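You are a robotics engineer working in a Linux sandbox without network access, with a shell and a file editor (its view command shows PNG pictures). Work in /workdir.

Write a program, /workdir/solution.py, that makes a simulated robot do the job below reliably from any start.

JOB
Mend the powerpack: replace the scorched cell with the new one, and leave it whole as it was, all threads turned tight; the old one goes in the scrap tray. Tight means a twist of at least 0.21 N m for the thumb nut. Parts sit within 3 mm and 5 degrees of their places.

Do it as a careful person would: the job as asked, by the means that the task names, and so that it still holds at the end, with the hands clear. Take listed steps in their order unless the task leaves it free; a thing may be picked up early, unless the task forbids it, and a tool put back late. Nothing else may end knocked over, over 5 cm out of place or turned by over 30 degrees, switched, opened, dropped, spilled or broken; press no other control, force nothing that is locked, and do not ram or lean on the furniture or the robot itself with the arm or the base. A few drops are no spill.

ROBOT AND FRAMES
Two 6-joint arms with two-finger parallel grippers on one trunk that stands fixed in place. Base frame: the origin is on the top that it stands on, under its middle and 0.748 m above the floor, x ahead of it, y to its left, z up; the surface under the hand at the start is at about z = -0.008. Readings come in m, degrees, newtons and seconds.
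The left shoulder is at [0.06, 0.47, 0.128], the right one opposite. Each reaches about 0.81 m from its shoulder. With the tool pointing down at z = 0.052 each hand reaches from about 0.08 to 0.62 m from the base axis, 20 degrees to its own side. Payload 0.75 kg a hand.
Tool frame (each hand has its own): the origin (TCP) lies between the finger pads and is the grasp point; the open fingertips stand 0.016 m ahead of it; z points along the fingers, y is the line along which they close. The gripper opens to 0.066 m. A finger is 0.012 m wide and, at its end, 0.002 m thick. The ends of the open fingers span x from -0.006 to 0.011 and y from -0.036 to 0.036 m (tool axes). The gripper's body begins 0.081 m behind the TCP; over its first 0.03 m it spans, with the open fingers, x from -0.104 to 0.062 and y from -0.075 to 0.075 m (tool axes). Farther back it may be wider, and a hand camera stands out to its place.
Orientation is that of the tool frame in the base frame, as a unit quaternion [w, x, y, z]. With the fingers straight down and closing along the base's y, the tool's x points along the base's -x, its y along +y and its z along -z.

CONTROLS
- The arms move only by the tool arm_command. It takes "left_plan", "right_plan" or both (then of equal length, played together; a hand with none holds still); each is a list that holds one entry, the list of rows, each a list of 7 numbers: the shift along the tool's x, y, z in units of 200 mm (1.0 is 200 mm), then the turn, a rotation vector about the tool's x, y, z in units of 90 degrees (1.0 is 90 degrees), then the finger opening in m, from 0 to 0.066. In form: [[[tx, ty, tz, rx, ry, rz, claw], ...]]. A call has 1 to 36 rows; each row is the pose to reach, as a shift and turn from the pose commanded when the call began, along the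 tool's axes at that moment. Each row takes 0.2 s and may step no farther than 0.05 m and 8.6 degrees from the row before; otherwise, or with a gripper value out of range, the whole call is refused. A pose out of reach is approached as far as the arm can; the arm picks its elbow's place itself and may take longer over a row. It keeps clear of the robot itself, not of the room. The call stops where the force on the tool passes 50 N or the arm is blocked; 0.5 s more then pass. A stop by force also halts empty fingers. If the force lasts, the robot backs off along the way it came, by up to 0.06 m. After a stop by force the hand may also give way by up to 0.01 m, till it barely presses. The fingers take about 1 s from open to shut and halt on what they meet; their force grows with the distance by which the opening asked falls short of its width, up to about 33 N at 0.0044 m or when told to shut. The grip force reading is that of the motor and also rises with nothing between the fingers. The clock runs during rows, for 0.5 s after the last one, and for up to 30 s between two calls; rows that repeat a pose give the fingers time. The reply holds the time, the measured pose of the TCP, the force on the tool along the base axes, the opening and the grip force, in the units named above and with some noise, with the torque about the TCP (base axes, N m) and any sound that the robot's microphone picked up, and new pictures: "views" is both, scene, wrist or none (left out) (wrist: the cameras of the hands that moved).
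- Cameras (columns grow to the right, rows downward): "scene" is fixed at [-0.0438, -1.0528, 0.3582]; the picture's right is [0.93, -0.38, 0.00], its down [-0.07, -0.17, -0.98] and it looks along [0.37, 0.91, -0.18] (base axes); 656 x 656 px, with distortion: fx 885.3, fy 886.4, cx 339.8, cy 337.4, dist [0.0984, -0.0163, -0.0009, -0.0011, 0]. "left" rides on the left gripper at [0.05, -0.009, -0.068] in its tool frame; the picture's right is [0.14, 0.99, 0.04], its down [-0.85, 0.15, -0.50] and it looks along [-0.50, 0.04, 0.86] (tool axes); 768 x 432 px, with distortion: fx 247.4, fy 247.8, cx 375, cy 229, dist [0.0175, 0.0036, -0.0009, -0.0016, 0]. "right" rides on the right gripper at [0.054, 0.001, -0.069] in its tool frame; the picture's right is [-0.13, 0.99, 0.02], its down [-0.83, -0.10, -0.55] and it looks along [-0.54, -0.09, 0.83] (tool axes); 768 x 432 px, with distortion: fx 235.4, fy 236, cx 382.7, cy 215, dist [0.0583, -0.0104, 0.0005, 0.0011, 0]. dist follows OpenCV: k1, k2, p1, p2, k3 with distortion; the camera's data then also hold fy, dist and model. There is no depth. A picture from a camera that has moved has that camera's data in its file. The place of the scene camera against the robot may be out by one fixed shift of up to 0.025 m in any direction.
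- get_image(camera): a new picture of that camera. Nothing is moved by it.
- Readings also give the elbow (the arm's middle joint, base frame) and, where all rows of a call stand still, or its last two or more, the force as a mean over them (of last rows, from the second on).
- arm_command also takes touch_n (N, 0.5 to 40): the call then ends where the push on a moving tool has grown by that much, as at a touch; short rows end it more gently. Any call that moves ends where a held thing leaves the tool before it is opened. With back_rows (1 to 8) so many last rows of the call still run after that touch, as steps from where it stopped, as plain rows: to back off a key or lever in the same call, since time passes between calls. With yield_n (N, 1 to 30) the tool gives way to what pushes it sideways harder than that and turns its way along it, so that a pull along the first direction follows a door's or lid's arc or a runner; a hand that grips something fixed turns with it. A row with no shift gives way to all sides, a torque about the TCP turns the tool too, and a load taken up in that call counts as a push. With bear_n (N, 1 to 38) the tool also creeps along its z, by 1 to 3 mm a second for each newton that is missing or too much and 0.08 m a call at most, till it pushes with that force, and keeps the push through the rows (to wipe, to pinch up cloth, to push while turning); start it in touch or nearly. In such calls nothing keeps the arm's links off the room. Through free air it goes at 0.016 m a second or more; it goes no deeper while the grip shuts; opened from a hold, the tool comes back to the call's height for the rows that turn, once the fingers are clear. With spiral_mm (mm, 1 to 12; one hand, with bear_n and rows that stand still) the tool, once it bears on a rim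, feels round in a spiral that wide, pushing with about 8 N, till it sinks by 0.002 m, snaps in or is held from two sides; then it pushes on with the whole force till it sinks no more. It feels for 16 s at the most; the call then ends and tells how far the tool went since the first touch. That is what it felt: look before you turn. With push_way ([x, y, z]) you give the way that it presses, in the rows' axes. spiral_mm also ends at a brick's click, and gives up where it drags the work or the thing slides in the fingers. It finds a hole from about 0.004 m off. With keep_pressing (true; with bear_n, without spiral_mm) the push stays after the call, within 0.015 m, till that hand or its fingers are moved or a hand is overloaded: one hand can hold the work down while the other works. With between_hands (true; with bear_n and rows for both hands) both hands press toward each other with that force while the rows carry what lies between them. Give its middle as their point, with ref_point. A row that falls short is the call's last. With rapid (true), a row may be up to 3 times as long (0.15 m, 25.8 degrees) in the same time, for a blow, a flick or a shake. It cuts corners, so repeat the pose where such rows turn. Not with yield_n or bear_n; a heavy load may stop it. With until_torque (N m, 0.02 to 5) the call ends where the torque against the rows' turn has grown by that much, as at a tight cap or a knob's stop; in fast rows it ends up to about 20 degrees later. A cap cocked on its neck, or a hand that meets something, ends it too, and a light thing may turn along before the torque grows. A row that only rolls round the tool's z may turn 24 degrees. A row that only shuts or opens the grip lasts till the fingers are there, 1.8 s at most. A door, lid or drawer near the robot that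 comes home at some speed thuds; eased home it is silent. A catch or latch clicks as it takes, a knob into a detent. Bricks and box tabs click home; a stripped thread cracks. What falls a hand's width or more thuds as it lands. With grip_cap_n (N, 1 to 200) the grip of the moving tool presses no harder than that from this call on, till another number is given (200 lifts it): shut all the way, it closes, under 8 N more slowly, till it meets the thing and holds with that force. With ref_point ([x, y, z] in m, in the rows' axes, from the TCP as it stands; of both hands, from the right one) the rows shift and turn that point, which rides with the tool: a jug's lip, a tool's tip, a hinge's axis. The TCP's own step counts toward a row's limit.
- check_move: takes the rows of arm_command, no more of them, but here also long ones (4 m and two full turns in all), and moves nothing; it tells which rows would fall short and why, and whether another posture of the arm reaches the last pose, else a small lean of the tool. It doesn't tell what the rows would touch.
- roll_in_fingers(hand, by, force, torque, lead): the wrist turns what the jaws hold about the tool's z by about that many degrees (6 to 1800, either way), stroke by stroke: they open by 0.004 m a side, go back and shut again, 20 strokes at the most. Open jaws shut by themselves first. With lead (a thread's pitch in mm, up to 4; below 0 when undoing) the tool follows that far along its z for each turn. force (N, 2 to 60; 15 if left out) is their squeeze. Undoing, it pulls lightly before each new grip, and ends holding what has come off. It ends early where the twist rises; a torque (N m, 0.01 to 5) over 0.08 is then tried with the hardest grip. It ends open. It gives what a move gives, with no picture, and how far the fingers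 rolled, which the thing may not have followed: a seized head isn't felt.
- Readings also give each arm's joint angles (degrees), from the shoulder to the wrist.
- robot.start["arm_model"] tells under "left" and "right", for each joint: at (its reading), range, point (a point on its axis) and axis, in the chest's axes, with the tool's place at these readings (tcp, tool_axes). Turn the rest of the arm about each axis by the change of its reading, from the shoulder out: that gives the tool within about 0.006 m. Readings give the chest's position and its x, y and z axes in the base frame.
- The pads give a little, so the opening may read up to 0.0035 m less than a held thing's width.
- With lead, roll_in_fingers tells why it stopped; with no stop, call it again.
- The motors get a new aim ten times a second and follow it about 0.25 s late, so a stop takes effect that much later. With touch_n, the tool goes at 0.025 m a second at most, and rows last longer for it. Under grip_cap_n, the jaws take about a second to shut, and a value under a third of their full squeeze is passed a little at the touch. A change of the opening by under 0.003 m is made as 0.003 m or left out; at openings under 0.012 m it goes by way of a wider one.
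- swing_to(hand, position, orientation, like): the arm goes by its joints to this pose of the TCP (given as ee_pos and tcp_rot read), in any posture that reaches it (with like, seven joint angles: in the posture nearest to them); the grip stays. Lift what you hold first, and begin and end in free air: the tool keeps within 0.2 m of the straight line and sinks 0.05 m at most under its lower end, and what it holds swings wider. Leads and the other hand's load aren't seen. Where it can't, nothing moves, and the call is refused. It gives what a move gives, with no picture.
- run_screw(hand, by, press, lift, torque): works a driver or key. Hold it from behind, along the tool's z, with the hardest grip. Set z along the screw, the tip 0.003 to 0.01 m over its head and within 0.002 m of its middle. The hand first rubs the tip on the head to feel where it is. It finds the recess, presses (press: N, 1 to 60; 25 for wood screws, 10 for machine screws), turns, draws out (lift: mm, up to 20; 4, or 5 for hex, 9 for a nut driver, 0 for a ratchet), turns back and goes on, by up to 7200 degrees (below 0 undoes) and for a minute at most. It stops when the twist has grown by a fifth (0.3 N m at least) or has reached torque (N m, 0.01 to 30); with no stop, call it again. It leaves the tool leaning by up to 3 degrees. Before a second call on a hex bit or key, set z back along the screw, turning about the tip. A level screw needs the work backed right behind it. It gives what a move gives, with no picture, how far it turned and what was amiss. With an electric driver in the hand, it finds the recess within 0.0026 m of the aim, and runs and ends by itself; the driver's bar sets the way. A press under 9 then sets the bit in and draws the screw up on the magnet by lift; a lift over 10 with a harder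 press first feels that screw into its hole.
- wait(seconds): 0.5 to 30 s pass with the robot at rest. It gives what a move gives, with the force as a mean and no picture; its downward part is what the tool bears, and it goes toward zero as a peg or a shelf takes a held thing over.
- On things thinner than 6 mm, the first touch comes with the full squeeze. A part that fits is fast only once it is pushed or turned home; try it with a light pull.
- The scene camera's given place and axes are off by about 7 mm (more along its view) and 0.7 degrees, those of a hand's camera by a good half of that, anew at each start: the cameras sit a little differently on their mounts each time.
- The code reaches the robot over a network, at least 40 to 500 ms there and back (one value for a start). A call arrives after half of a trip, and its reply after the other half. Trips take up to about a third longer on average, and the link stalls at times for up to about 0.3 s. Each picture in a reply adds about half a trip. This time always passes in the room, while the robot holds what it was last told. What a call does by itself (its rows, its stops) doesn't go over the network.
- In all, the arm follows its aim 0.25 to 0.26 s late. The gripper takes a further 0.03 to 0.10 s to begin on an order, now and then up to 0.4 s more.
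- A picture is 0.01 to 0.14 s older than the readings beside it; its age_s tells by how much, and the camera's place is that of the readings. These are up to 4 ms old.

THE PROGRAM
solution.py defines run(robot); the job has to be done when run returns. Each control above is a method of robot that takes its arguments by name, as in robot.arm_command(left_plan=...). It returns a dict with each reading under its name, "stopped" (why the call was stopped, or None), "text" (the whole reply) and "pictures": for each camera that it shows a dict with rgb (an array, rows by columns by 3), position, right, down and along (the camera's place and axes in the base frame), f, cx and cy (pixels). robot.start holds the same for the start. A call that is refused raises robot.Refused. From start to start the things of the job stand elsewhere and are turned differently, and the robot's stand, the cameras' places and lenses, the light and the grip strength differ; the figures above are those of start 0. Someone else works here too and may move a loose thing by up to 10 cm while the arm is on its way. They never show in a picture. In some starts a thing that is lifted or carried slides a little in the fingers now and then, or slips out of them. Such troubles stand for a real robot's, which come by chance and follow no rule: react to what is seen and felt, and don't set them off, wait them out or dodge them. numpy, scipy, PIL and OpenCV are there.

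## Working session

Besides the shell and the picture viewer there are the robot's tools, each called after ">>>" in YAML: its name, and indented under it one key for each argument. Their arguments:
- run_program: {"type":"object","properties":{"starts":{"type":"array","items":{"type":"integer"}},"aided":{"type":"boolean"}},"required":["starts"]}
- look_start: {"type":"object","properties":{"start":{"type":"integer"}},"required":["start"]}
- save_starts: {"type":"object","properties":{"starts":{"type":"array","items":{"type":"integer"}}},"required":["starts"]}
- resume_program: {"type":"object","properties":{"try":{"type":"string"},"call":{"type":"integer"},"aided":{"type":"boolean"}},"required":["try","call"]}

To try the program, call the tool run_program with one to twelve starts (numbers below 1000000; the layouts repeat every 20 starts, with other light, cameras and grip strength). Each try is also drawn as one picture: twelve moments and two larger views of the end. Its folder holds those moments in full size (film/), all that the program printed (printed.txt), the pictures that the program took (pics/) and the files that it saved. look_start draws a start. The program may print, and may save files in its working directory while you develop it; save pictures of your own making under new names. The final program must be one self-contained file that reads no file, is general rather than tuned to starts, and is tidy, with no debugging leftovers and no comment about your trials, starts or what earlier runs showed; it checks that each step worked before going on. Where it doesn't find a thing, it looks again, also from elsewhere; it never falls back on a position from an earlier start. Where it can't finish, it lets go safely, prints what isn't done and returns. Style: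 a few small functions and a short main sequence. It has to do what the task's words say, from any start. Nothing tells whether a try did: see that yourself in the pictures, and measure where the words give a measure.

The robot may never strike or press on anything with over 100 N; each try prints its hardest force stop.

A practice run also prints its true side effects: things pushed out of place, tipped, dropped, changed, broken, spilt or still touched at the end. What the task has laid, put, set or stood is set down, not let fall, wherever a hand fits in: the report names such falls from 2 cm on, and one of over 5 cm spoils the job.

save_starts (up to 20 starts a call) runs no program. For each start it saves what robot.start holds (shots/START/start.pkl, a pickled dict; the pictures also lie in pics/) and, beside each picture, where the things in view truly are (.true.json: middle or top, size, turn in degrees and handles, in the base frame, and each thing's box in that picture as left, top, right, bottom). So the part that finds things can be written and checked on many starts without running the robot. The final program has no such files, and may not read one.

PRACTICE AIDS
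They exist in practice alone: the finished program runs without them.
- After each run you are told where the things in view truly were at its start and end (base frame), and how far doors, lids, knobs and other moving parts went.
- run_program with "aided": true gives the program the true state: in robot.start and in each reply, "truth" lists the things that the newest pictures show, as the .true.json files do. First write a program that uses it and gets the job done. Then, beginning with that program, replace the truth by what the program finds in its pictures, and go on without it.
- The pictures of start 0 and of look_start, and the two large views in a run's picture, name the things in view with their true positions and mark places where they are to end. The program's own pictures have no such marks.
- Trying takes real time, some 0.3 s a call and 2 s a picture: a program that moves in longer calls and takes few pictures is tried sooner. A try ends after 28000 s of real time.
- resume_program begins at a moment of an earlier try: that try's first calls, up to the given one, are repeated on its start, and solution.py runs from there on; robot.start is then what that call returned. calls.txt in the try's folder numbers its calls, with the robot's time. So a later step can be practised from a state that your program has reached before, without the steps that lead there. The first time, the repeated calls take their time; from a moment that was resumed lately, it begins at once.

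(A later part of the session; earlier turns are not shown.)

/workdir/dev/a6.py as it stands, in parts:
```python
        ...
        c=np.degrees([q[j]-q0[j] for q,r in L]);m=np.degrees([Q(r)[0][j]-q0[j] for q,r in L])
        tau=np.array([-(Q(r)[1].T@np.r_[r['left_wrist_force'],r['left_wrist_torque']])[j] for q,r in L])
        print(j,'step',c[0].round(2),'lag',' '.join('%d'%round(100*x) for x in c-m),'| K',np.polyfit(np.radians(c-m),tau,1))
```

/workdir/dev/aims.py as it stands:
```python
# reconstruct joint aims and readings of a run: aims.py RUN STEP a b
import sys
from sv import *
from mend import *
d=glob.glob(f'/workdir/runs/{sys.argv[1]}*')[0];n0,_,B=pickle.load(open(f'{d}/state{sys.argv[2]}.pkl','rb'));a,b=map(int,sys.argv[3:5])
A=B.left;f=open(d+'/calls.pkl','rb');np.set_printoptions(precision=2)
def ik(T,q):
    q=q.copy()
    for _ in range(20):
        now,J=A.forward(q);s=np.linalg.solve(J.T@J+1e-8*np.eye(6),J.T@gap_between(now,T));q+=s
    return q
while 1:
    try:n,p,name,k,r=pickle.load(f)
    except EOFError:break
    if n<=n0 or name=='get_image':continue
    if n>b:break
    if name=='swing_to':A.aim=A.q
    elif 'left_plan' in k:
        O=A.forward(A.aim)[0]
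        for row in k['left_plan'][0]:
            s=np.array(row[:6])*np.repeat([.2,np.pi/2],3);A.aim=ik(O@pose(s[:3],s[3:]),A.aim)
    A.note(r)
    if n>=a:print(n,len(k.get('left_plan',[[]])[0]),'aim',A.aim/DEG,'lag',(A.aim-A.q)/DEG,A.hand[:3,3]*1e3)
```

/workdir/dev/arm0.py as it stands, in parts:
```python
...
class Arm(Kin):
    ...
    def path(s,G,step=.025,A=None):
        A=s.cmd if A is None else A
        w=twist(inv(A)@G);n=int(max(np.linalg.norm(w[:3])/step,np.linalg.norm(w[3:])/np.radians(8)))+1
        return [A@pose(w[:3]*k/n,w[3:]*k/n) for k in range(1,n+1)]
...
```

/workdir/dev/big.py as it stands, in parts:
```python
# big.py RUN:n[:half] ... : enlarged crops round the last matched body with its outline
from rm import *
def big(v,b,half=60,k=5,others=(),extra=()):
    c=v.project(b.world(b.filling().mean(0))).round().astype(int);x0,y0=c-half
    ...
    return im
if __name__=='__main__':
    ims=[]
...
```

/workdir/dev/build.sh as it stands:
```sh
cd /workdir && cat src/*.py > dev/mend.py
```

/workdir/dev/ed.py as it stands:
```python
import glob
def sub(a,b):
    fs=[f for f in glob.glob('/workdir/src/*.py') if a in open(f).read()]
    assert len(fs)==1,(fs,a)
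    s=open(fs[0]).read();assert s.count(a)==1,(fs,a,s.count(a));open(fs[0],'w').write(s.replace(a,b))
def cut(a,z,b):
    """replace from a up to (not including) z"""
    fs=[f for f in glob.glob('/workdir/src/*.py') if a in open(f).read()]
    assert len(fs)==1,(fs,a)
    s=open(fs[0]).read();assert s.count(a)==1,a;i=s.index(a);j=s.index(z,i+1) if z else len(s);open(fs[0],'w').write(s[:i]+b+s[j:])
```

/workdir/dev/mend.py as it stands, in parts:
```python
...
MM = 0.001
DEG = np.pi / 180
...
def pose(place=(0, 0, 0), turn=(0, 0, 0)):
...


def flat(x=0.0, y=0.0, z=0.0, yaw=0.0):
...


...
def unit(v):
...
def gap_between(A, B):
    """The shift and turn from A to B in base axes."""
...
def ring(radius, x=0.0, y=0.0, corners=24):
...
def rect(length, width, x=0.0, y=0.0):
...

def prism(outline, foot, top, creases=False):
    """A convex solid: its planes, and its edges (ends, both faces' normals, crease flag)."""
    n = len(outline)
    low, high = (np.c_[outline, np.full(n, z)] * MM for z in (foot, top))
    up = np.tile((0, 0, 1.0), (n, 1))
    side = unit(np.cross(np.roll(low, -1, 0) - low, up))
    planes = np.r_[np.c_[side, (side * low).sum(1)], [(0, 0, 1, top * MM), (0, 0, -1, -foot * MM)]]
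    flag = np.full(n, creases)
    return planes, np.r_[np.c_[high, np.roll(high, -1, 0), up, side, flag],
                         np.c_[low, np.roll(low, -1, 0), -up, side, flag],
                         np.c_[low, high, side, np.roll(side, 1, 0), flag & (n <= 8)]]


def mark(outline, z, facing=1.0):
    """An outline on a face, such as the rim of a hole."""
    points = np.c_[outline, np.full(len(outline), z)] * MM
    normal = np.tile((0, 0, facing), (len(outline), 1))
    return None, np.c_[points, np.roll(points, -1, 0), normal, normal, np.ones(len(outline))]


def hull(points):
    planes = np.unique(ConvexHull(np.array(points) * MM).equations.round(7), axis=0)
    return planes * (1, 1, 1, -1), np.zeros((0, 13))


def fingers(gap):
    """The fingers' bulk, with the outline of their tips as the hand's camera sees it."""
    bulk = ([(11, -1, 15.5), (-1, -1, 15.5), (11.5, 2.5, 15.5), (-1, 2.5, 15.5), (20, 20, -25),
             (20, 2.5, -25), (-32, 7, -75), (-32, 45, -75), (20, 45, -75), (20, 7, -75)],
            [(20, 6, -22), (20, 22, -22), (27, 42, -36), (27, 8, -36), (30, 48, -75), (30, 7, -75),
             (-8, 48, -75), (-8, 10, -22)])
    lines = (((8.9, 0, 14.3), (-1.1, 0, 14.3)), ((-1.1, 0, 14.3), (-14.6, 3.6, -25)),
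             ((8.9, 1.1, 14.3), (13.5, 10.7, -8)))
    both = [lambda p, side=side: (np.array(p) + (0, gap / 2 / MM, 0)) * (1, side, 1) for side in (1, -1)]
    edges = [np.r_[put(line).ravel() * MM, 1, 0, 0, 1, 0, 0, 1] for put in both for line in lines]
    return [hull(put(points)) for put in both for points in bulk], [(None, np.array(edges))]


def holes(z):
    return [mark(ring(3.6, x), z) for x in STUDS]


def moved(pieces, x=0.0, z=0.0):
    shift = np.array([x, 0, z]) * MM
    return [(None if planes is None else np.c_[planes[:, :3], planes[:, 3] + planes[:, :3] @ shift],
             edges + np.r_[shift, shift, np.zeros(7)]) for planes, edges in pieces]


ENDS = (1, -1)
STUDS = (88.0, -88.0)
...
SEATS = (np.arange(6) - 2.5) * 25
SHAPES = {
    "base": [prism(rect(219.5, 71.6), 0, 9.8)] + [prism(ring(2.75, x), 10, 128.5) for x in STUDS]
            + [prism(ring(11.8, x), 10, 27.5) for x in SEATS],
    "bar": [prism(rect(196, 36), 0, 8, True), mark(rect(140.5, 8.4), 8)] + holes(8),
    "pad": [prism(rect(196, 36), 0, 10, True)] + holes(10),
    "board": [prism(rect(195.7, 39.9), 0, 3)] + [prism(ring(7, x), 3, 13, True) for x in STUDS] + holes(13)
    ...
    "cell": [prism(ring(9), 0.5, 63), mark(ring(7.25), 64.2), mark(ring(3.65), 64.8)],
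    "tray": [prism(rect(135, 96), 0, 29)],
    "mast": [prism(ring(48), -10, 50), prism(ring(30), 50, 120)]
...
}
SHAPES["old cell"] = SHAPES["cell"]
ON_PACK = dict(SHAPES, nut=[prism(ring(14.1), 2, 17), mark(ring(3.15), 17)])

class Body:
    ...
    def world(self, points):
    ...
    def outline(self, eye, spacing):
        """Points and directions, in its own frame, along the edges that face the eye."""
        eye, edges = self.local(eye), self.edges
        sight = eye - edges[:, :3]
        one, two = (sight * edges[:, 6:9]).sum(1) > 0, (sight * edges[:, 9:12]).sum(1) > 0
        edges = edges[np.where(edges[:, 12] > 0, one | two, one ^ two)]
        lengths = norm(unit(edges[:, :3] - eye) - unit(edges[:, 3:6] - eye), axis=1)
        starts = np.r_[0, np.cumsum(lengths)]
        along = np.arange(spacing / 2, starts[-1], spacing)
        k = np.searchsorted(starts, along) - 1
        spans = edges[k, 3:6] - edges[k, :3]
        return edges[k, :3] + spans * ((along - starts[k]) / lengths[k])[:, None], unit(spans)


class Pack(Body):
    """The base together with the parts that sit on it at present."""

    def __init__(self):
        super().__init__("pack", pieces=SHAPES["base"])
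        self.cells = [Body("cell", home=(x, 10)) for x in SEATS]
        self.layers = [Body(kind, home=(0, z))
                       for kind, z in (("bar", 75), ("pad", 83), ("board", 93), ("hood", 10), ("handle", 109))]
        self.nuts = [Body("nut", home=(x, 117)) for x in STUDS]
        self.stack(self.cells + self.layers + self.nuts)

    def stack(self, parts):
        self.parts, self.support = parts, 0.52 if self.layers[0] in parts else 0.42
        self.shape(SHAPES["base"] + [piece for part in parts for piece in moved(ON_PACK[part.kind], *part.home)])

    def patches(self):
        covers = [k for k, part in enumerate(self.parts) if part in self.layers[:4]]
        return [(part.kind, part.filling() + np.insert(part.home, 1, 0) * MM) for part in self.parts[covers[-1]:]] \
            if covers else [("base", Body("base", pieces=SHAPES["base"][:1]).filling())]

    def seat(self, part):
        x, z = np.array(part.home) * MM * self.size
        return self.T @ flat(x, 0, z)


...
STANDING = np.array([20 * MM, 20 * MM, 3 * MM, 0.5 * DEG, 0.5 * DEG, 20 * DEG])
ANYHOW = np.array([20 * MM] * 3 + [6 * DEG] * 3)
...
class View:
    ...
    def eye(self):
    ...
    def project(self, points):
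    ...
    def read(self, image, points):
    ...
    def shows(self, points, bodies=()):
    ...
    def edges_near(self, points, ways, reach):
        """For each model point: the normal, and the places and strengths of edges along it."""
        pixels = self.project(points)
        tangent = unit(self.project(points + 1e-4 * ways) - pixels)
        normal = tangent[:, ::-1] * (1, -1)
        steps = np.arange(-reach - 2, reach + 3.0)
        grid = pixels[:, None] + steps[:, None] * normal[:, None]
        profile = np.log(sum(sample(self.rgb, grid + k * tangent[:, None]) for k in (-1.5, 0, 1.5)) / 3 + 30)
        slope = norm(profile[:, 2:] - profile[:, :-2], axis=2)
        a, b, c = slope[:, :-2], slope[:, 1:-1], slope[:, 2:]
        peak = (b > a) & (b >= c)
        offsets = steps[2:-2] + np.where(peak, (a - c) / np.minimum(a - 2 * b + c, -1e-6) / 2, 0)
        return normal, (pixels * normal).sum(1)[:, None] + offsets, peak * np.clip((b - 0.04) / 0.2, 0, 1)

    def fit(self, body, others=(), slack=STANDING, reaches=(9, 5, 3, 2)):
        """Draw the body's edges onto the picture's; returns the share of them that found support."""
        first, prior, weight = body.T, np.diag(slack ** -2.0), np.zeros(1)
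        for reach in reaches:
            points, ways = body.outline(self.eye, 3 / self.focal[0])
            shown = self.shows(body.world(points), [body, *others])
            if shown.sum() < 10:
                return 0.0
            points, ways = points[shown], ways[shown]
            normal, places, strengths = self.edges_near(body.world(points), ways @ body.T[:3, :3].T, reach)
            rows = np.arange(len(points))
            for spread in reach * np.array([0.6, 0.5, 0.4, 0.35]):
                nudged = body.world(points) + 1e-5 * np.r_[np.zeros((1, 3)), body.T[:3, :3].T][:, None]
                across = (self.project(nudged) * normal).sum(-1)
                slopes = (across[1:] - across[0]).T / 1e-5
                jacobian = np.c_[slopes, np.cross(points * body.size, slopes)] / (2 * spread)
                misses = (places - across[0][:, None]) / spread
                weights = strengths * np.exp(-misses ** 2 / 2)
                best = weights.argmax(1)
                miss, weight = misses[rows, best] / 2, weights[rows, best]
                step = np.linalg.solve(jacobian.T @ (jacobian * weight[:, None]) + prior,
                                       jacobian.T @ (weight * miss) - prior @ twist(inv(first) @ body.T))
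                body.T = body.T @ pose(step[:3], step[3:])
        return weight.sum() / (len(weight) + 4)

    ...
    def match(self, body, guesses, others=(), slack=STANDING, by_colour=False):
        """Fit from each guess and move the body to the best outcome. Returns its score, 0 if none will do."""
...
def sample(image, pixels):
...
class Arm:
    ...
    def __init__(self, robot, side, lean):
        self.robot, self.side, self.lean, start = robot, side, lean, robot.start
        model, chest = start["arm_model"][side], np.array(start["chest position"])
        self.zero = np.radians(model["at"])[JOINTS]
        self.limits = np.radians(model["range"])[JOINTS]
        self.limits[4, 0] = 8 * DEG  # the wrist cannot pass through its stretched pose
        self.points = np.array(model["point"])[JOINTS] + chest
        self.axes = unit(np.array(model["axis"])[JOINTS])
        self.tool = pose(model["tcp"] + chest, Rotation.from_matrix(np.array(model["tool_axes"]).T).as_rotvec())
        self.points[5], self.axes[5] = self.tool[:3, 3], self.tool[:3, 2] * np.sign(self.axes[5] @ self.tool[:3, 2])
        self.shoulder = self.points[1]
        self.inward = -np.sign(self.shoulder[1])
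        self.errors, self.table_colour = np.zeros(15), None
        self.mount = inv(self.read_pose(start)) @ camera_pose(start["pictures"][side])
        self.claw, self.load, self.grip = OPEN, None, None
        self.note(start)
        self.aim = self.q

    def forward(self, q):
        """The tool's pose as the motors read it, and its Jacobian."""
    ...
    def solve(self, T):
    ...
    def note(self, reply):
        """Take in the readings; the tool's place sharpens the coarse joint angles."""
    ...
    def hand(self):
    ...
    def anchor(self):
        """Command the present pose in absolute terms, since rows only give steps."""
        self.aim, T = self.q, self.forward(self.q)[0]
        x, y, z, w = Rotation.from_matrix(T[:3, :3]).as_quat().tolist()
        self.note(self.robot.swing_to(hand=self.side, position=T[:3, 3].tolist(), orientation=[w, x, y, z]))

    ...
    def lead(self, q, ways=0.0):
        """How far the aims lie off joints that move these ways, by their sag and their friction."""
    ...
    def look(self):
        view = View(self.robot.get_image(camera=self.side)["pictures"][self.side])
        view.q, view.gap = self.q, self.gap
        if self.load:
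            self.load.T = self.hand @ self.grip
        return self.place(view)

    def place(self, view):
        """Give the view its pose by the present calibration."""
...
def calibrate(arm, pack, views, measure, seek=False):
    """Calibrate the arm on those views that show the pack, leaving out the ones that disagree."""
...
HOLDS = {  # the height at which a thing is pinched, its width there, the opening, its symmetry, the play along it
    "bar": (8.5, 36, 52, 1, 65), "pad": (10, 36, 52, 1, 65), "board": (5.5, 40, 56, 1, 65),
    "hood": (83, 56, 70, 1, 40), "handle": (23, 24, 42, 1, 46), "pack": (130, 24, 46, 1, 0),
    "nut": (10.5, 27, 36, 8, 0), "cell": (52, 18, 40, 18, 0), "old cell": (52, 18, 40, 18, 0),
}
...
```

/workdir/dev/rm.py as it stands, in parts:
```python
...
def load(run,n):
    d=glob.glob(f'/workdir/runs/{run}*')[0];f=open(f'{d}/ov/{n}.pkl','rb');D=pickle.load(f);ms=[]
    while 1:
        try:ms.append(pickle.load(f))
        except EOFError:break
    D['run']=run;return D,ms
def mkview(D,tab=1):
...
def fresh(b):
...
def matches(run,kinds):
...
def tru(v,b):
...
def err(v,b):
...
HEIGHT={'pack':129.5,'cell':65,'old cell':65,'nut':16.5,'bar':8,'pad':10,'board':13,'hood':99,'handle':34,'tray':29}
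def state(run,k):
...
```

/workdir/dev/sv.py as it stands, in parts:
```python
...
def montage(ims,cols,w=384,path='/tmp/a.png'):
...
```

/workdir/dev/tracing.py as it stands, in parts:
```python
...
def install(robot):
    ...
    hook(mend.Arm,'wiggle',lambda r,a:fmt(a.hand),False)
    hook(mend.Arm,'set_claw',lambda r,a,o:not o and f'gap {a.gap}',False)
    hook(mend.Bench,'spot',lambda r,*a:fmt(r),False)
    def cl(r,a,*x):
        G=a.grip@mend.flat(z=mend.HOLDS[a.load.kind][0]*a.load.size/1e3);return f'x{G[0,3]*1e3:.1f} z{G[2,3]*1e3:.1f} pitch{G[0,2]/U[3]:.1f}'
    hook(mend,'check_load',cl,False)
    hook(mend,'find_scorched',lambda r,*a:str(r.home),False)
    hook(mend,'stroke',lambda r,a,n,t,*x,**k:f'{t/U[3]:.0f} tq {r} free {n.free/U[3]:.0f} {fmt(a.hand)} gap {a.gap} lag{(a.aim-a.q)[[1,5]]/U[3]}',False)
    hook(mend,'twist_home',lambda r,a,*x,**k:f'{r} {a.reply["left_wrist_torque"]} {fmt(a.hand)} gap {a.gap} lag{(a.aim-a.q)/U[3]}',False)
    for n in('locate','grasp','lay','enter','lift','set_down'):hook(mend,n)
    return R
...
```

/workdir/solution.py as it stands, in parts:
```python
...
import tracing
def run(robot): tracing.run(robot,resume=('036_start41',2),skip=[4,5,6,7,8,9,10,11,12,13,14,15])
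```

```bash
cd /workdir/dev; cat > t9.py <<'E'
import sys
from sv import *
from mend import *
def series(run,step):
    d=glob.glob(f'/workdir/runs/{run}*')[0];n0,_,B=pickle.load(open(f'{d}/state{step}.pkl','rb'))
    A=B.left;f=open(d+'/calls.pkl','rb')
    def ik(T,q):
        q=q.copy()
        for _ in range(6):
            now,J=A.forward(q);q+=np.linalg.solve(J.T@J+1e-8*np.eye(6),J.T@gap_between(now,T))
        return q
    while 1:
        try:n,p,name,k,r=pickle.load(f)
        except EOFError:break
        if n<=n0 or name=='get_image':continue
        if name=='swing_to':
            if k['hand']=='left':A.aim=A.q
        elif 'left_plan' in k:
            O=A.forward(A.aim)[0]
            for row in k['left_plan'][0]:
                s=np.array(row[:6])*np.repeat([.2,np.pi/2],3);A.aim=ik(O@pose(s[:3],s[3:]),A.aim)
        A.note(r)
        if 'left_plan' in k and not r['stopped']:yield n,A,r
if __name__=='__main__':
  for run,step in(('037',2),('032',2)):
    X=[];Y=[]
    for n,A,r in series(run,step):
        X.append(A.aim-A.q-A.lead(A.q));Y.append(-A.forward(A.q)[1].T@np.r_[r['left_wrist_force'],r['left_wrist_torque']])
    X,Y=np.array(X),np.array(Y)
    for j in range(6):
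        c=np.polyfit(X[:,j],Y[:,j],1);print(run,j,c,np.std(Y[:,j]-np.polyval(c,X[:,j])).round(3),np.std(Y[:,j]).round(2))
E
python t9.py; python aims.py 037 18 352 360
```

```text
037 0 [38.453  0.02 ] 0.281 0.29
037 1 [57.532 -0.256] 1.037 1.24
037 2 [184.048   0.219] 1.46 1.68
037 3 [36.383  0.071] 0.135 0.16
037 4 [4.459 0.149] 0.987 0.99
037 5 [ 9.566 -0.001] 0.046 0.09
032 0 [21.703 -0.024] 0.285 0.29
032 1 [73.408 -0.318] 1.135 1.52
032 2 [211.72    0.021] 1.469 1.94
032 3 [11.699  0.002] 0.131 0.13
032 4 [-86.399  -0.192] 1.0 1.06
032 5 [2.142 0.001] 0.03 0.03
352 3 aim [ 75.22  12.95  83.23   4.2   78.39 -70.79] lag [-0.09  0.33 -0.74 -0.23  0.2  -0.25] [171.36  43.74 173.04]
353 10 aim [ 75.31  11.41  83.47   4.23  78.29 -70.54] lag [ 0.02 -1.32 -0.46 -0.06  0.09  0.04] [171.96  43.69 172.44]
354 16 aim [ 75.31  16.84  83.47   4.23  78.29 -70.54] lag [-0.02  0.37 -0.75  0.09  0.26  0.01] [172.53  42.54 142.07]
355 3 aim [ 75.33  15.26  83.72   4.2   78.13 -70.55] lag [-0.01 -1.22 -0.48  0.12 -0.01 -0.02] [172.54  42.86 142.17]
356 36 aim [ 74.81  20.38  75.61   3.38  82.47 -19.77] lag [-0.21 -0.49 -1.86 -0.23  0.62  0.5 ] [181.01  26.97 142.41]
357 8 aim [ 74.71  21.15  74.17   3.29  83.25 -10.76] lag [-0.26 -1.1  -1.15 -0.26 -0.15  0.35] [182.64  23.26 142.39]
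358 6 aim [ 74.71  22.38  74.17   3.29  83.25 -10.76] lag [-0.25  0.04 -0.98 -0.25 -0.16  0.36] [182.91  22.62 142.45]
359 5 aim [ 74.71  23.25  74.17   3.29  83.25 -10.76] lag [-0.23  0.88 -0.97 -0.27 -0.15  0.37] [183.03  22.55 142.35]
360 3 aim [ 74.95  21.07  74.64   3.62  83.5  -11.13] lag [ 0.01 -1.29 -0.47 -0.01 -0.05  0.01] [182.74  22.9  142.54]
```

```bash
cd /workdir/dev; python big.py 037:48:90 037:57:90 037:45:110 037:47:200 037:60:200 037:34:90
```

```text
(no output)
```

View /tmp/a.png

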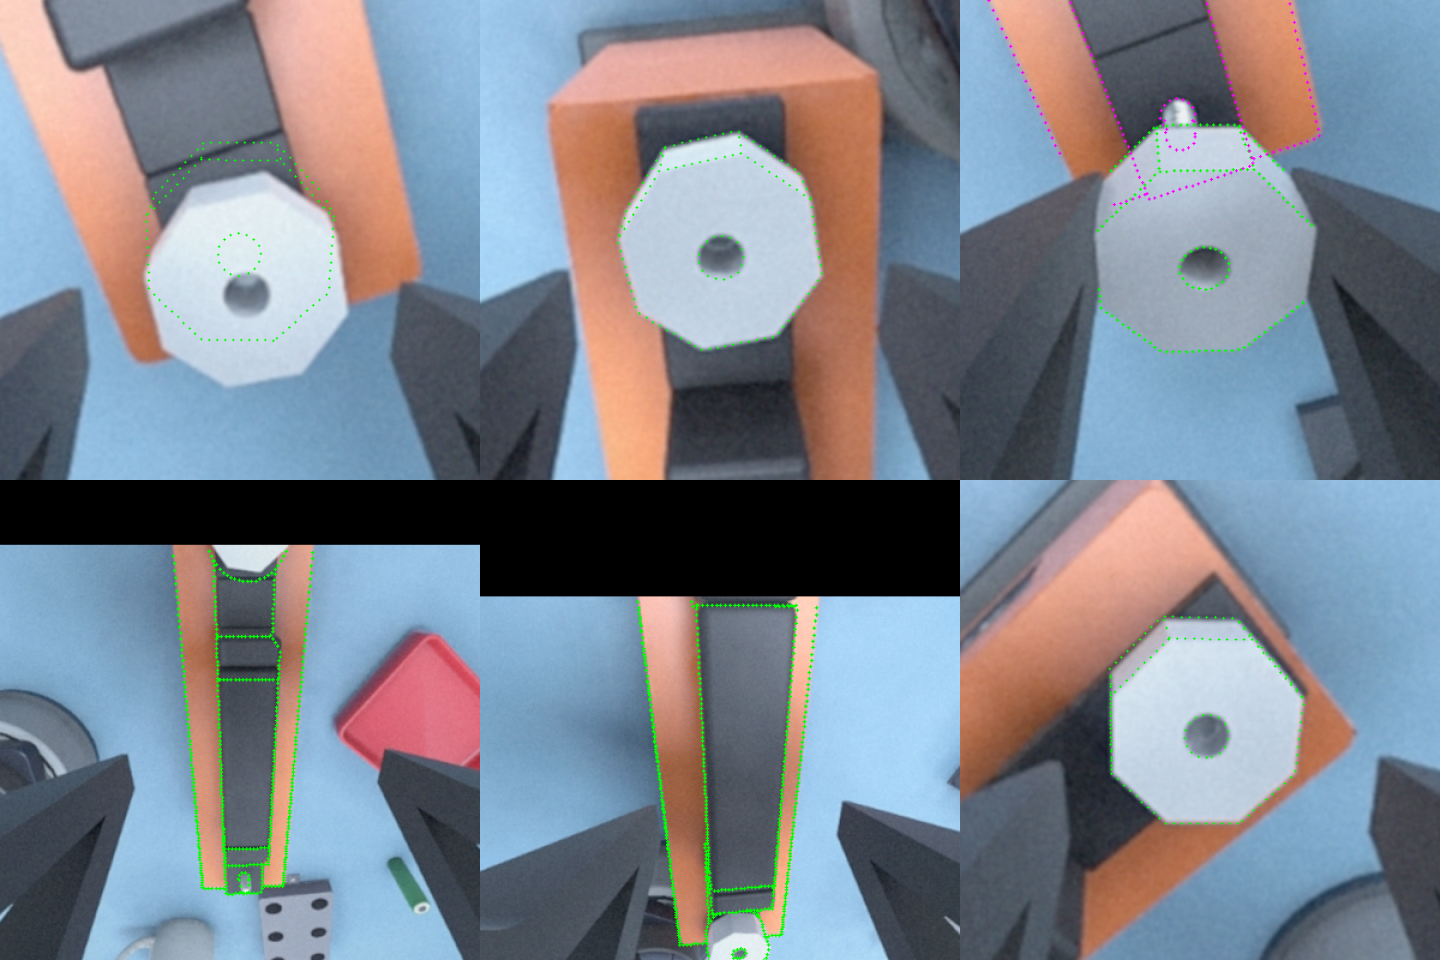

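```bash
cd /workdir/dev; cp -r ../src /tmp/src_before_round; python - <<'E'
from ed import *
sub('''def prism(outline, foot, top, creases=False):
    """A convex solid: its planes, and its edges (ends, both faces' normals, crease flag)."""''','''def prism(outline, foot, top, rounding=0.0, creases=False):
    """A convex solid: its planes, and its edges (ends, both faces' normals, crease flag, radius)."""''')
cut('''    flag = np.full(n, creases)''','''def mark(''','''    flag, radius = np.full(n, creases), np.full(n, rounding * MM)
    return planes, np.r_[np.c_[high, np.roll(high, -1, 0), up, side, flag, radius],
                         np.c_[low, np.roll(low, -1, 0), -up, side, flag, radius],
                         np.c_[low, high, side, np.roll(side, 1, 0), flag & (n <= 8), radius * (n == 4)]]


''')
sub('normal, normal, np.ones(len(outline))]','normal, normal, np.tile((1, 0), (len(outline), 1))]')
sub('np.zeros((0, 13))','np.zeros((0, 14))')
sub('1, 0, 0, 1, 0, 0, 1] for put','1, 0, 0, 1, 0, 0, 1, 0] for put')
sub('np.r_[shift, shift, np.zeros(7)]','np.r_[shift, shift, np.zeros(8)]')
cut('''        sight = eye - edges[:, :3]''','''class Pack(''','''        sight, one, two = eye - edges[:, :3], edges[:, 6:9], edges[:, 9:12]
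        facing = sum((sight * normal).sum(1) > 0 for normal in (one, two))
        rim = unit(np.cross(sight, edges[:, 3:6] - edges[:, :3]))
        outward = unit(np.where(facing[:, None] == 1, rim * (rim * (one + two)).sum(1, keepdims=True), one + two))
        ends = edges[:, :6] + np.tile(edges[:, 13:] * (outward - one - two), 2)
        first, last = np.hsplit(ends[(facing == 1) | (facing * edges[:, 12] > 0)], 2)
        lengths = norm(unit(first - eye) - unit(last - eye), axis=1)
        starts = np.r_[0, np.cumsum(lengths)]
        along = np.arange(spacing / 2, starts[-1], spacing)
        k = np.searchsorted(starts, along) - 1
        spans = last[k] - first[k]
        return first[k] + spans * ((along - starts[k]) / lengths[k])[:, None], unit(spans)


''')
cut('''        profile = np.log(sum(''','''    def fit(''','''        profile = sum(sample(self.rgb, grid + k * tangent[:, None]) for k in (-1.5, 0, 1.5)) / 3
        slope = norm(profile[:, 2:] - profile[:, :-2], axis=2)
        contrast = norm(np.log((profile[:, 3:-1] + 30) / (profile[:, 1:-3] + 30)), axis=2)
        a, b, c = slope[:, :-2], slope[:, 1:-1], slope[:, 2:]
        peak = (b > a) & (b >= c)
        offsets = steps[2:-2] + np.where(peak, (a - c) / np.minimum(a - 2 * b + c, -1e-6) / 2, 0)
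        return normal, (pixels * normal).sum(1)[:, None] + offsets, peak * np.clip((contrast - 0.04) / 0.2, 0, 1)

''')
s=open('/workdir/src/20_shapes.py').read().replace(', True)',', 0, True)');open('/workdir/src/20_shapes.py','w').write(s)
E
sh build.sh; cat > shapefit.py <<'E'
"""fit shape parameters to recorded pictures"""
from rm import *
import mend
def shapes(p):
    g=lambda *k:[p[x] for x in k];S={}
    S['base']=[prism(rect(220,72),0,10,p['base_r'],p['base_c'])]+[prism(ring(p['stud'],x),10,p['stud_t']) for x in STUDS]+[prism(ring(p['seat'],x),10,p['seat_t']) for x in SEATS]
    H=lambda z:[mark(ring(p['hole'],x),z) for x in STUDS]
    S['bar']=[prism(rect(196,36),0,8,p['bar_r'],True),mark(rect(p['bar_l'],p['bar_w']),8)]+H(8)
    S['pad']=[prism(rect(196,36),0,10,p['pad_r'],True)]+H(10)
    S['board']=[prism(rect(196,40),0,3,p['board_r'])]+[prism(ring(p['board_b'],x),3,13,0,True) for x in STUDS]+H(13)+[prism(rect(16,30,55*e),3,p['board_h1'],p['board_r1'],True) for e in ENDS]+[prism(rect(14,22,20*e),3,p['board_h2'],p['board_r2']) for e in ENDS]
    S['hood']=[prism(rect(212,56),0,99,p['hood_r'],True)]+H(99)
    a,b=p['handle_a'],p['handle_b']
    S['handle']=[prism(rect(2*a,24),p['handle_z'],34,p['handle_r1'])]+[prism(rect(b-a,24,(a+b)/2*e),0,34,p['handle_r2']) for e in ENDS]+[prism(rect(104-b,24,(104+b)/2*e),0,8,p['handle_r3']) for e in ENDS]+H(8)
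    S['nut']=[prism(ring(p['nut_R'],corners=8),p['nut_z'],17,0,True),mark(ring(p['nut_h']),17)]
    S['cell']=S['old cell']=[prism(ring(9),p['cell_z'],p['cell_t'],p['cell_r']),mark(ring(p['cell_d']),p['cell_dz']),mark(ring(p['cell_b']),p['cell_bz'])]
    return S
P=dict(base_r=1,base_c=False,stud=2.75,stud_t=128.5,seat=11.8,seat_t=27.5,hole=3.6,bar_r=0,bar_l=140.5,bar_w=8.4,pad_r=0,board_r=0,board_b=7,board_h1=12.2,board_r1=.5,board_h2=10.2,board_r2=.5,hood_r=0,handle_a=42,handle_b=54,handle_z=24,handle_r1=1.5,handle_r2=1.5,handle_r3=.5,nut_R=14.5,nut_z=2,nut_h=3.15,cell_z=.5,cell_t=63.5,cell_r=.7,cell_d=7.25,cell_dz=64.2,cell_b=3.65,cell_bz=64.8)
def put(p):
    S=shapes(p);SHAPES.update(S);ON_PACK.update({k:v for k,v in S.items() if k!='nut'})
def gather():
    obs=[]
    for run in('030','032','035','037'):
        for n,v,m in matches(run,list(HEIGHT)):
            b=m[0]
            if m[-1]>.5 and b.kind!='tray' and not(run=='035' and 139<n<146):
                fresh(b);[fresh(o) for o in m[3]];v.picture=None;obs.append([v,b,m[3],run,n,m])
                v.rgb=v.rgb.astype('float16')
    for d in sorted(glob.glob('/workdir/runs/03[126]*')):
        run=os.path.basename(d)
        if not os.path.exists(d+'/state1.pkl'):continue
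        _,p,B=state(run,1)
        for n in range(p-8,p+1):
            D=load(run,n)[0];v=B.left.place(mkview(D,0)) if hasattr(B.left,'table_colour') or not setattr(B.left,'table_colour',None) else 0
            b=copy(B.pack);v.picture=None;v.rgb=v.rgb.astype('float16');obs.append([v,b,[],run,n,None])
    return obs
def step(obs,names):
    A=np.eye(len(names))*1.;g=np.zeros(len(names));rows=[];sc={}
    put(P)
    for v,b,others,*_ in obs:
        keep=v.rgb;v.rgb=keep.astype('float32');fresh(b);s=v.fit(b,others,ANYHOW if b.kind=='pack' else STANDING*(1,1,3,2,2,1),(4,3,2));sc.setdefault(b.kind,[]).append(s)
        pts,ways=b.outline(v.eye,3/v.focal[0]);sh=v.shows(b.world(pts),[b,*others])
        if sh.sum()>10:
            pts,ways=pts[sh],ways[sh];nrm,places,st=v.edges_near(b.world(pts),ways@b.T[:3,:3].T,2)
            ac=(v.project(b.world(pts)+1e-5*np.r_[np.zeros((1,3)),b.T[:3,:3].T][:,None])*nrm).sum(-1);G=(ac[1:]-ac[0]).T/1e-5
            miss=places-ac[0][:,None];W=st*np.exp(-miss**2/2/.9**2);k=W.argmax(1);i=np.arange(len(k))
            rows.append([v,b,pts,ways,G,miss[i,k],W[i,k],[]])
        v.rgb=keep
    from scipy.spatial import cKDTree
    for name in names:
        put({**P,name:P[name]+.02})
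        for v,b,pts,ways,G,r,w,J in rows:
            e=b.edges;fresh(b)
            if np.allclose(e,b.edges,atol=1e-9):J.append(np.zeros(len(pts)))
            else:
                q,d=b.outline(v.eye,1/v.focal[0]);k=cKDTree(np.c_[q,d*.02]).query(np.c_[pts,ways*.02])[1]
                j=((q[k]-pts)*b.size*G).sum(1)/.02;j[np.abs(j)>norm(G,axis=1)*.002]=0;J.append(j)
            b.edges=e
    for v,b,pts,ways,G,r,w,J in rows:
        Js=np.array(J).T;Jp=np.c_[G,np.cross(pts*b.size,G)];Hp=Jp.T@(Jp*w[:,None])+np.diag((ANYHOW if b.kind=='pack' else STANDING*(1,1,3,2,2,1))**-2.);C=Js.T@(Jp*w[:,None])
        A+=Js.T@(Js*w[:,None])-C@np.linalg.solve(Hp,C.T);g+=Js.T@(w*r)-C@np.linalg.solve(Hp,Jp.T@(w*r))
    d=np.linalg.solve(A,g)
    for k,x in zip(names,d):P[k]+=1.3*x
    put(P);print({k:round(np.mean(x),2) for k,x in sc.items()},flush=True)
    return np.sqrt(np.diag(inv(A)))
if __name__=='__main__':
    put(P);obs=gather();print(len(obs));names=[k for k in P if k not in('base_c','nut_R')]
    for _ in range(5):sd=step(obs,names)
    print(' '.join(f'{k}={P[k]:.2f}({e:.2f})' for k,e in zip(names,sd)))
E
time python shapefit.py 2>&1 | sed 's/np.float64//g'
```

```text
214
{'pack': (0.77), 'nut': (0.73), 'handle': (0.71), 'hood': (0.93), 'board': (0.71), 'pad': (0.91), 'bar': (0.92), 'old cell': (0.61), 'cell': (0.65)}
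{'pack': (0.79), 'nut': (0.77), 'handle': (0.71), 'hood': (0.94), 'board': (0.8), 'pad': (0.92), 'bar': (0.94), 'old cell': (0.65), 'cell': (0.71)}
{'pack': (0.79), 'nut': (0.79), 'handle': (0.71), 'hood': (0.94), 'board': (0.8), 'pad': (0.92), 'bar': (0.94), 'old cell': (0.8), 'cell': (0.65)}
{'pack': (0.79), 'nut': (0.79), 'handle': (0.71), 'hood': (0.94), 'board': (0.8), 'pad': (0.92), 'bar': (0.94), 'old cell': (0.81), 'cell': (0.66)}
{'pack': (0.79), 'nut': (0.79), 'handle': (0.72), 'hood': (0.94), 'board': (0.8), 'pad': (0.91), 'bar': (0.94), 'old cell': (0.81), 'cell': (0.66)}
base_r=1.14(0.17) stud=2.46(0.03) stud_t=128.42(0.16) seat=11.43(0.04) seat_t=27.15(0.32) hole=3.38(0.02) bar_r=0.55(0.10) bar_l=140.15(0.12) bar_w=8.14(0.02) pad_r=0.68(0.21) board_r=1.35(0.07) board_b=7.02(0.03) board_h1=12.25(0.05) board_r1=0.42(0.06) board_h2=10.10(0.09) board_r2=0.22(0.08) hood_r=0.67(0.06) handle_a=42.54(0.06) handle_b=53.95(0.04) handle_z=22.08(0.25) handle_r1=3.74(0.24) handle_r2=4.01(0.19) handle_r3=1.10(0.08) nut_z=4.12(0.09) nut_h=3.22(0.01) cell_z=-8.59(0.64) cell_t=64.33(0.28) cell_r=5.45(0.49) cell_d=8.05(0.71) cell_dz=63.45(0.92) cell_b=3.89(0.72) cell_bz=63.73(0.99)
real	0m57.721s
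user	0m57.125s
sys	0m0.728s
```

```bash
cd /workdir/dev; cat > t10.py <<'E'
from shapefit import *
from big import big
P.update(base_r=1.1,stud=2.5,stud_t=128.5,seat=11.4,seat_t=27.2,hole=3.4,bar_r=.6,bar_l=140,bar_w=8.1,pad_r=.7,board_r=1.2,board_r1=.4,board_r2=.3,hood_r=.7,handle_a=42.3,handle_z=22,handle_r1=3.7,handle_r2=3.7,handle_r3=1.1,nut_z=4,nut_h=3.2)
put(P);obs=gather();ims=[]
print([(o[3],o[4],o[1].kind) for o in obs if 'cell' in o[1].kind or 'handle' in o[1].kind])
want={('032',42):190,('035',138):130,('036_start41',23):170}
cs=[o for o in obs if 'cell' in o[1].kind]
for o in (cs[1],cs[-8],cs[-1]):want[o[3],o[4]]=70
for v,b,others,run,n,m in obs:
    if (run,n) in want:
        h=want.pop((run,n));v=mkview(load(run,n)[0],0) if m else (setattr(v,'picture',mkview(load(run,n)[0],0).picture),setattr(v,'rgb',v.rgb.astype('float32')),v)[-1]
        print(run,n,v.fit(b,others,ANYHOW,(4,3,2)));ims.append(big(v,b,h,max(2,round(320/h))))
montage(ims,3,620)
E
python t10.py
```

```text
[('030', 43, 'handle'), ('030', 44, 'handle'), ('030', 45, 'handle'), ('030', 70, 'old cell'), ('032', 40, 'handle'), ('032', 41, 'handle'), ('032', 42, 'handle'), ('032', 62, 'old cell'), ('032', 63, 'old cell'), ('032', 64, 'old cell'), ('032', 65, 'old cell'), ('032', 66, 'old cell'), ('032', 67, 'old cell'), ('032', 69, 'old cell'), ('032', 71, 'cell'), ('032', 73, 'cell'), ('032', 74, 'cell'), ('032', 78, 'cell'), ('032', 79, 'cell'), ('032', 80, 'cell'), ('032', 81, 'cell'), ('032', 82, 'cell'), ('032', 84, 'cell'), ('032', 86, 'cell'), ('032', 87, 'cell'), ('032', 89, 'cell'), ('032', 90, 'cell'), ('032', 93, 'cell'), ('032', 94, 'cell'), ('032', 95, 'cell'), ('032', 98, 'cell'), ('032', 100, 'cell'), ('032', 101, 'cell'), ('032', 102, 'cell'), ('032', 103, 'cell'), ('035', 138, 'handle'),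 ('035', 139, 'handle')]
032 42 0.6076123297646965
032 62 0.42123284468318895
032 93 0.75122393082155
032 103 0.7007013225299924
035 138 0.8556064854485917
036_start41 23 0.7061588819270168
```

View /tmp/a.png

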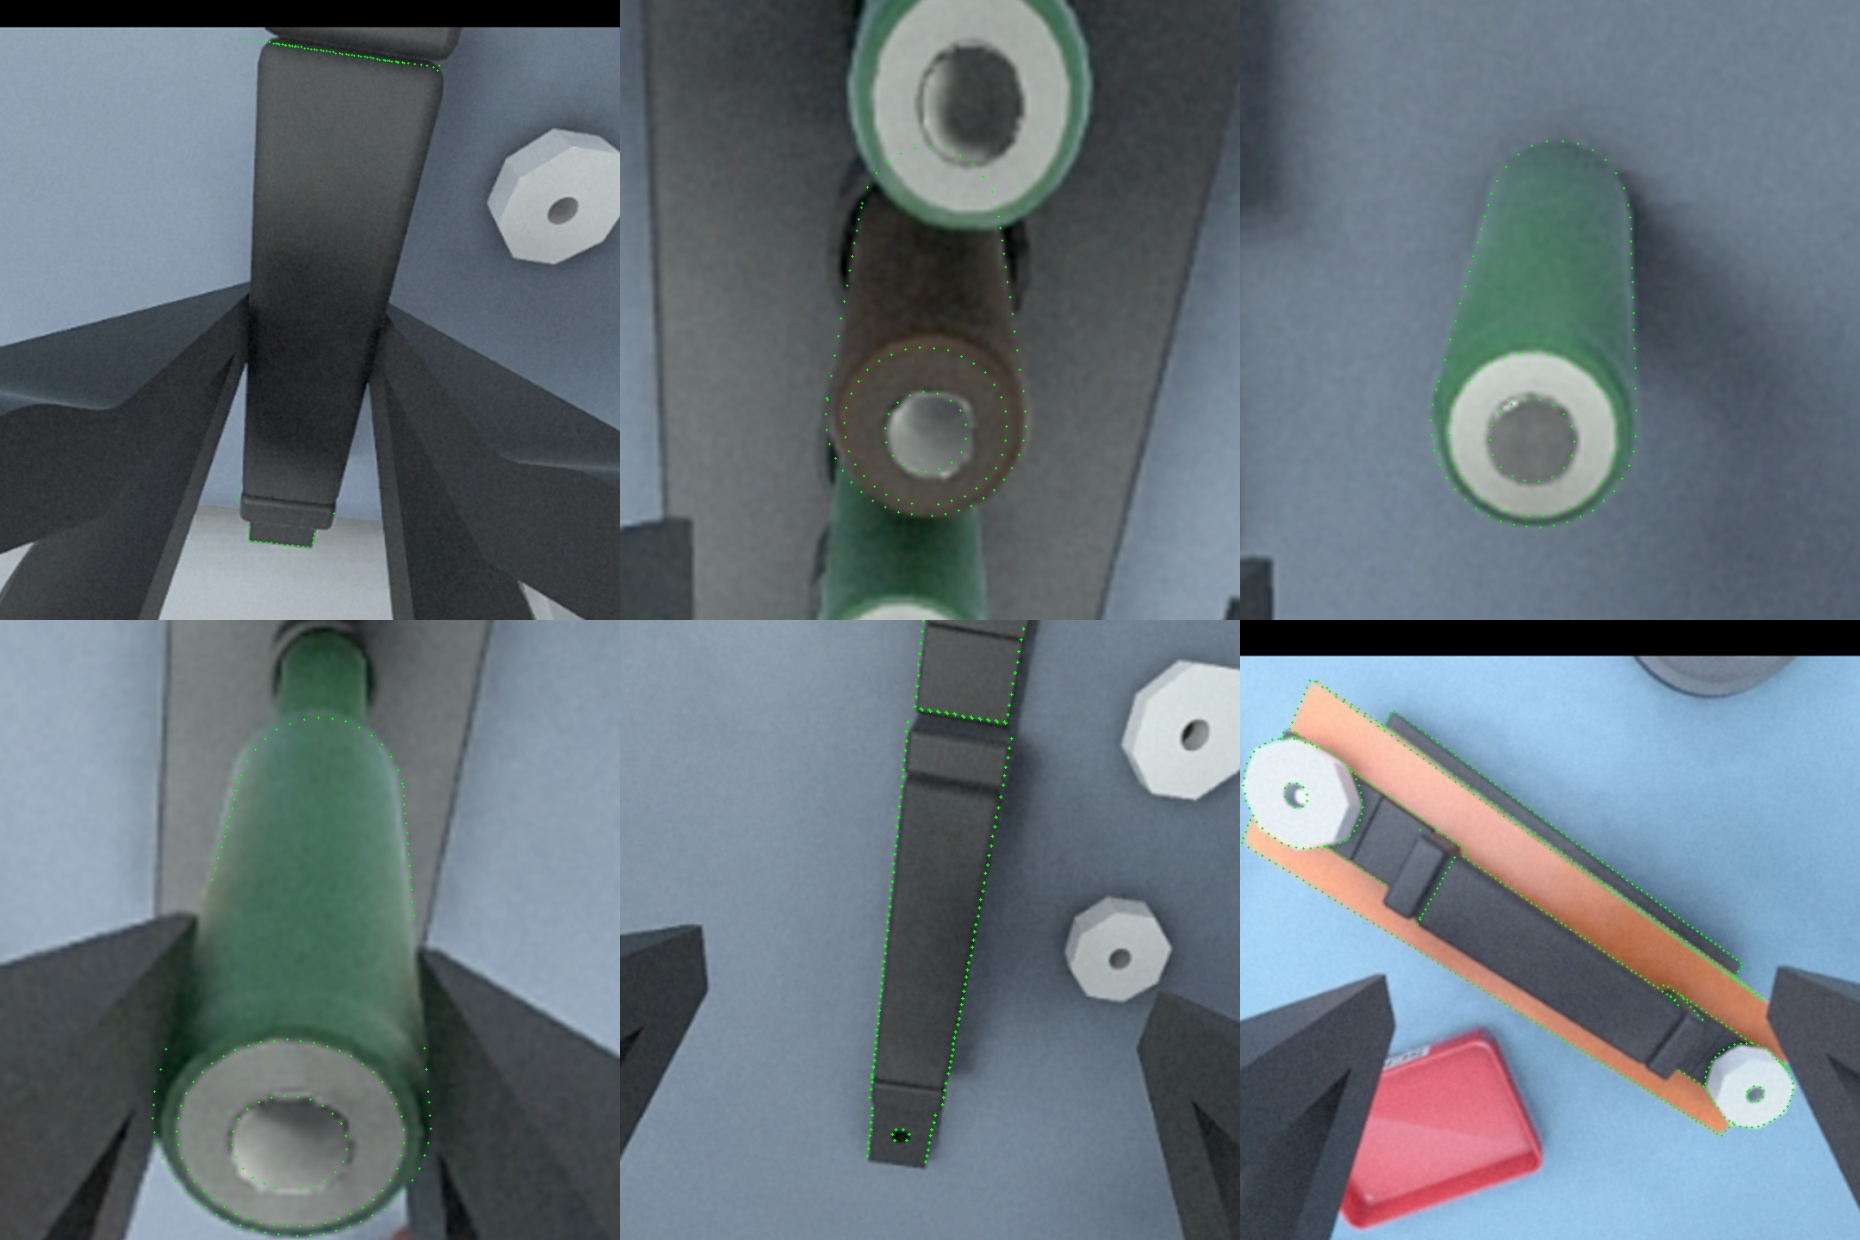

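```bash
cd /workdir/dev; python - <<'E'
from ed import *
sub('''    flag, radius = np.full''','''    planes[:, 3] -= 0.3 * rounding * MM
    flag, radius = np.full''')
s=open('shapefit.py').read().replace("not in('base_c','nut_R')","not in('base_c','nut_R','cell_z','cell_r','cell_bz','cell_d')").replace('nut_z=2','nut_z=4').replace('stud=2.75','stud=2.5').replace('seat=11.8','seat=11.5');open('shapefit.py','w').write(s)
E
sh build.sh; python shapefit.py 2>&1 | sed 's/np.float64//g'
```

```text
214
{'pack': (0.75), 'nut': (0.77), 'handle': (0.65), 'hood': (0.93), 'board': (0.71), 'pad': (0.91), 'bar': (0.92), 'old cell': (0.61), 'cell': (0.65)}
{'pack': (0.76), 'nut': (0.79), 'handle': (0.67), 'hood': (0.94), 'board': (0.8), 'pad': (0.92), 'bar': (0.94), 'old cell': (0.63), 'cell': (0.67)}
{'pack': (0.76), 'nut': (0.79), 'handle': (0.67), 'hood': (0.94), 'board': (0.8), 'pad': (0.92), 'bar': (0.94), 'old cell': (0.63), 'cell': (0.68)}
{'pack': (0.76), 'nut': (0.79), 'handle': (0.67), 'hood': (0.94), 'board': (0.8), 'pad': (0.92), 'bar': (0.94), 'old cell': (0.63), 'cell': (0.68)}
{'pack': (0.76), 'nut': (0.79), 'handle': (0.67), 'hood': (0.94), 'board': (0.8), 'pad': (0.91), 'bar': (0.94), 'old cell': (0.64), 'cell': (0.69)}
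base_r=0.59(0.12) stud=2.44(0.03) stud_t=129.21(0.14) seat=11.30(0.03) seat_t=28.53(0.23) hole=3.39(0.02) bar_r=0.52(0.10) bar_l=140.12(0.12) bar_w=8.15(0.02) pad_r=0.58(0.20) board_r=1.36(0.07) board_b=7.01(0.03) board_h1=12.25(0.04) board_r1=0.41(0.06) board_h2=10.09(0.09) board_r2=0.22(0.08) hood_r=0.70(0.05) handle_a=42.65(0.02) handle_b=54.23(0.03) handle_z=22.47(0.10) handle_r1=3.17(0.06) handle_r2=2.95(0.06) handle_r3=1.25(0.07) nut_z=4.14(0.09) nut_h=3.22(0.01) cell_t=63.01(0.04) cell_dz=64.03(0.03) cell_b=3.82(0.01)
```

```bash
cd /workdir/dev; python - <<'E'
from ed import *
cut('''    "base": [prism(rect(219.5''','''    "tray": [prism''','''    "base": [prism(rect(220, 72), 0, 10, 0.7)] + [prism(ring(2.45, x), 10, 129.2) for x in STUDS]
            + [prism(ring(11.3, x), 10, 28) for x in SEATS],
    "bar": [prism(rect(196, 36), 0, 8, 0.6, True), mark(rect(140, 8.1), 8)] + holes(8),
    "pad": [prism(rect(196, 36), 0, 10, 0.6, True)] + holes(10),
    "board": [prism(rect(196, 40), 0, 3, 1.3)] + [prism(ring(7, x), 3, 13, 0, True) for x in STUDS] + holes(13)
             + [prism(rect(16, 30, 55 * e), 3, 12.2, 0.4, True) for e in ENDS]
             + [prism(rect(14, 22, 20 * e), 3, 10.1, 0.3) for e in ENDS],
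    "hood": [prism(rect(212, 56), 0, 99, 0.7, True)] + holes(99),
    "handle": [prism(rect(85, 24), 22.4, 34, 3.1)] + [prism(rect(11.6, 24, 48.4 * e), 0, 34, 3) for e in ENDS]
              + [prism(rect(50, 24, 79 * e), 0, 8, 1.2) for e in ENDS] + holes(8),
    "nut": [prism(ring(14.5, corners=8), 4, 17, 0, True), mark(ring(3.2), 17)],
    "cell": [prism(ring(9), 0.5, 63, 0.7), mark(ring(7.25), 64), mark(ring(3.8), 64.8)],
''')
sub('mark(ring(3.6, x), z)','mark(ring(3.4, x), z)')
sub('nut=[prism(ring(14.1), 2, 17), mark(ring(3.15), 17)]','nut=[prism(ring(13.9), 4, 17), mark(ring(3.2), 17)]')
E
sh build.sh; cat /tmp/src_before_round/*.py > /tmp/mend.py; cat > t11.py <<'E'
import sys
if len(sys.argv)>1:sys.path.insert(0,'/tmp')
from rm import *
import mend
res=[];adj=mend.adjust
def adjust2(*a):
    r=adj(*a);res.append(r);return r
mend.adjust=adjust2
for d in sorted(glob.glob('/workdir/runs/03[126]*')):
    run=os.path.basename(d)
    if not os.path.exists(d+'/state1.pkl'):continue
    _,p,B=state(run,1);A=B.left;Ds=[load(run,n)[0] for n in range(1,p+1)];vs=[mkview(D,0) for D in Ds if D['side']=='left'];A.table_colour=None
    calibrate(A,B.pack,vs,True);calibrate(A,B.pack,vs,True)
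    t=[t for D in Ds for t in D['truth'] if 'base' in t['name']][0]
    hs=[x for D in Ds for x in D['truth'] if 'hood' in x['name']][0];hd=[x for D in Ds for x in D['truth'] if 'handle' in x['name']][0]
    s=(t['size'][0]+hs['size'][0]+hd['size'][0])/(.22+.212+.208)
    print(run,len(res[-1]),'rms %.2f close %.2f'%(np.sqrt(np.mean(res[-1]**2)),np.sqrt(np.mean(res[-1][-9:]**2))),'ds %.4f'%(B.pack.size-s),'dz %.1f'%((B.pack.T[2,3]-t['foot_top_z'][0])*1e3),A.errors[9:12]*1e3,(A.errors[12:]/DEG).round(2).tolist())
E
python t11.py > /tmp/new.txt & python t11.py old > /tmp/old.txt; wait; cat /tmp/old.txt; echo; cat /tmp/new.txt
```

```text
032_start3 18 rms 1.53 close 1.64 ds 0.0025 dz -0.2 [-0.3  0.   0.3] [0.16, -0.13, -0.03]
036_start41 18 rms 1.53 close 1.39 ds -0.0012 dz 1.2 [-0.5  0.1  0.3] [0.31, -0.15, 0.02]

032_start3 18 rms 1.49 close 1.93 ds 0.0025 dz 0.4 [-0.5  0.   0.4] [0.13, -0.1, -0.03]
036_start41 18 rms 1.42 close 1.38 ds 0.0009 dz 2.5 [-0.6  0.   0.5] [0.29, -0.11, 0.02]
```

```bash
cd /workdir/dev; cat > t12.py <<'E'
import sys
if len(sys.argv)>1:sys.path.insert(0,'/tmp')
from rm import *
TOP={'pack':('nut',17),'nut':17}
for run in('030','032','035','037'):
    E={}
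    for n,v,m in matches(run,list(HEIGHT)):
        b,T0,g,others,a,k,s=m
        if not s or b.kind=='tray' or(run=='035' and (139<n<146 or n>151)):continue
        fresh(b);[fresh(o) for o in others];T1=b.T;g=min(g,key=lambda T:norm(gap_between(T,T1)*(1,1,1,.05,.05,.05)));s=v.match(b,[g],others,*a,**k);t=tru(v,b)
        if not t or not s:continue
        base=[x for x in v.truth if 'base' in x['name']]
        if not base or norm(np.subtract(base[0]['centre'],t['centre'])[:2])>.1:continue
        e=err(v,b)
        if b.kind=='pack':e=(b.world((0,0,.12))-t['centre']-(0,0,(.12-.06475)*b.size))*1e3
        y=np.radians(base[0]['yaw']);e=e@flat(yaw=y)[:3,:3]
        E.setdefault(b.kind+('*' if v.gap<.06 and b.kind!='pack' and norm(v.hand[:3,3]-b.world((0,0,HOLDS[b.kind][0]*MM)))<.02 else ''),[]).append(np.r_[e,s])
    for k,e in E.items():print(run,f'{k:9}',len(e),np.mean(e,0)[:3],np.std(e,0)[:3],np.mean(e,0)[3].round(2))
E
python t12.py > /tmp/new.txt & python t12.py old > /tmp/old.txt; wait; paste /tmp/old.txt <(cut -c14- /tmp/new.txt) | sed -E 's/ +/ /g' | column -t -s$'\t'
```

```text
bash: column: command not found
```

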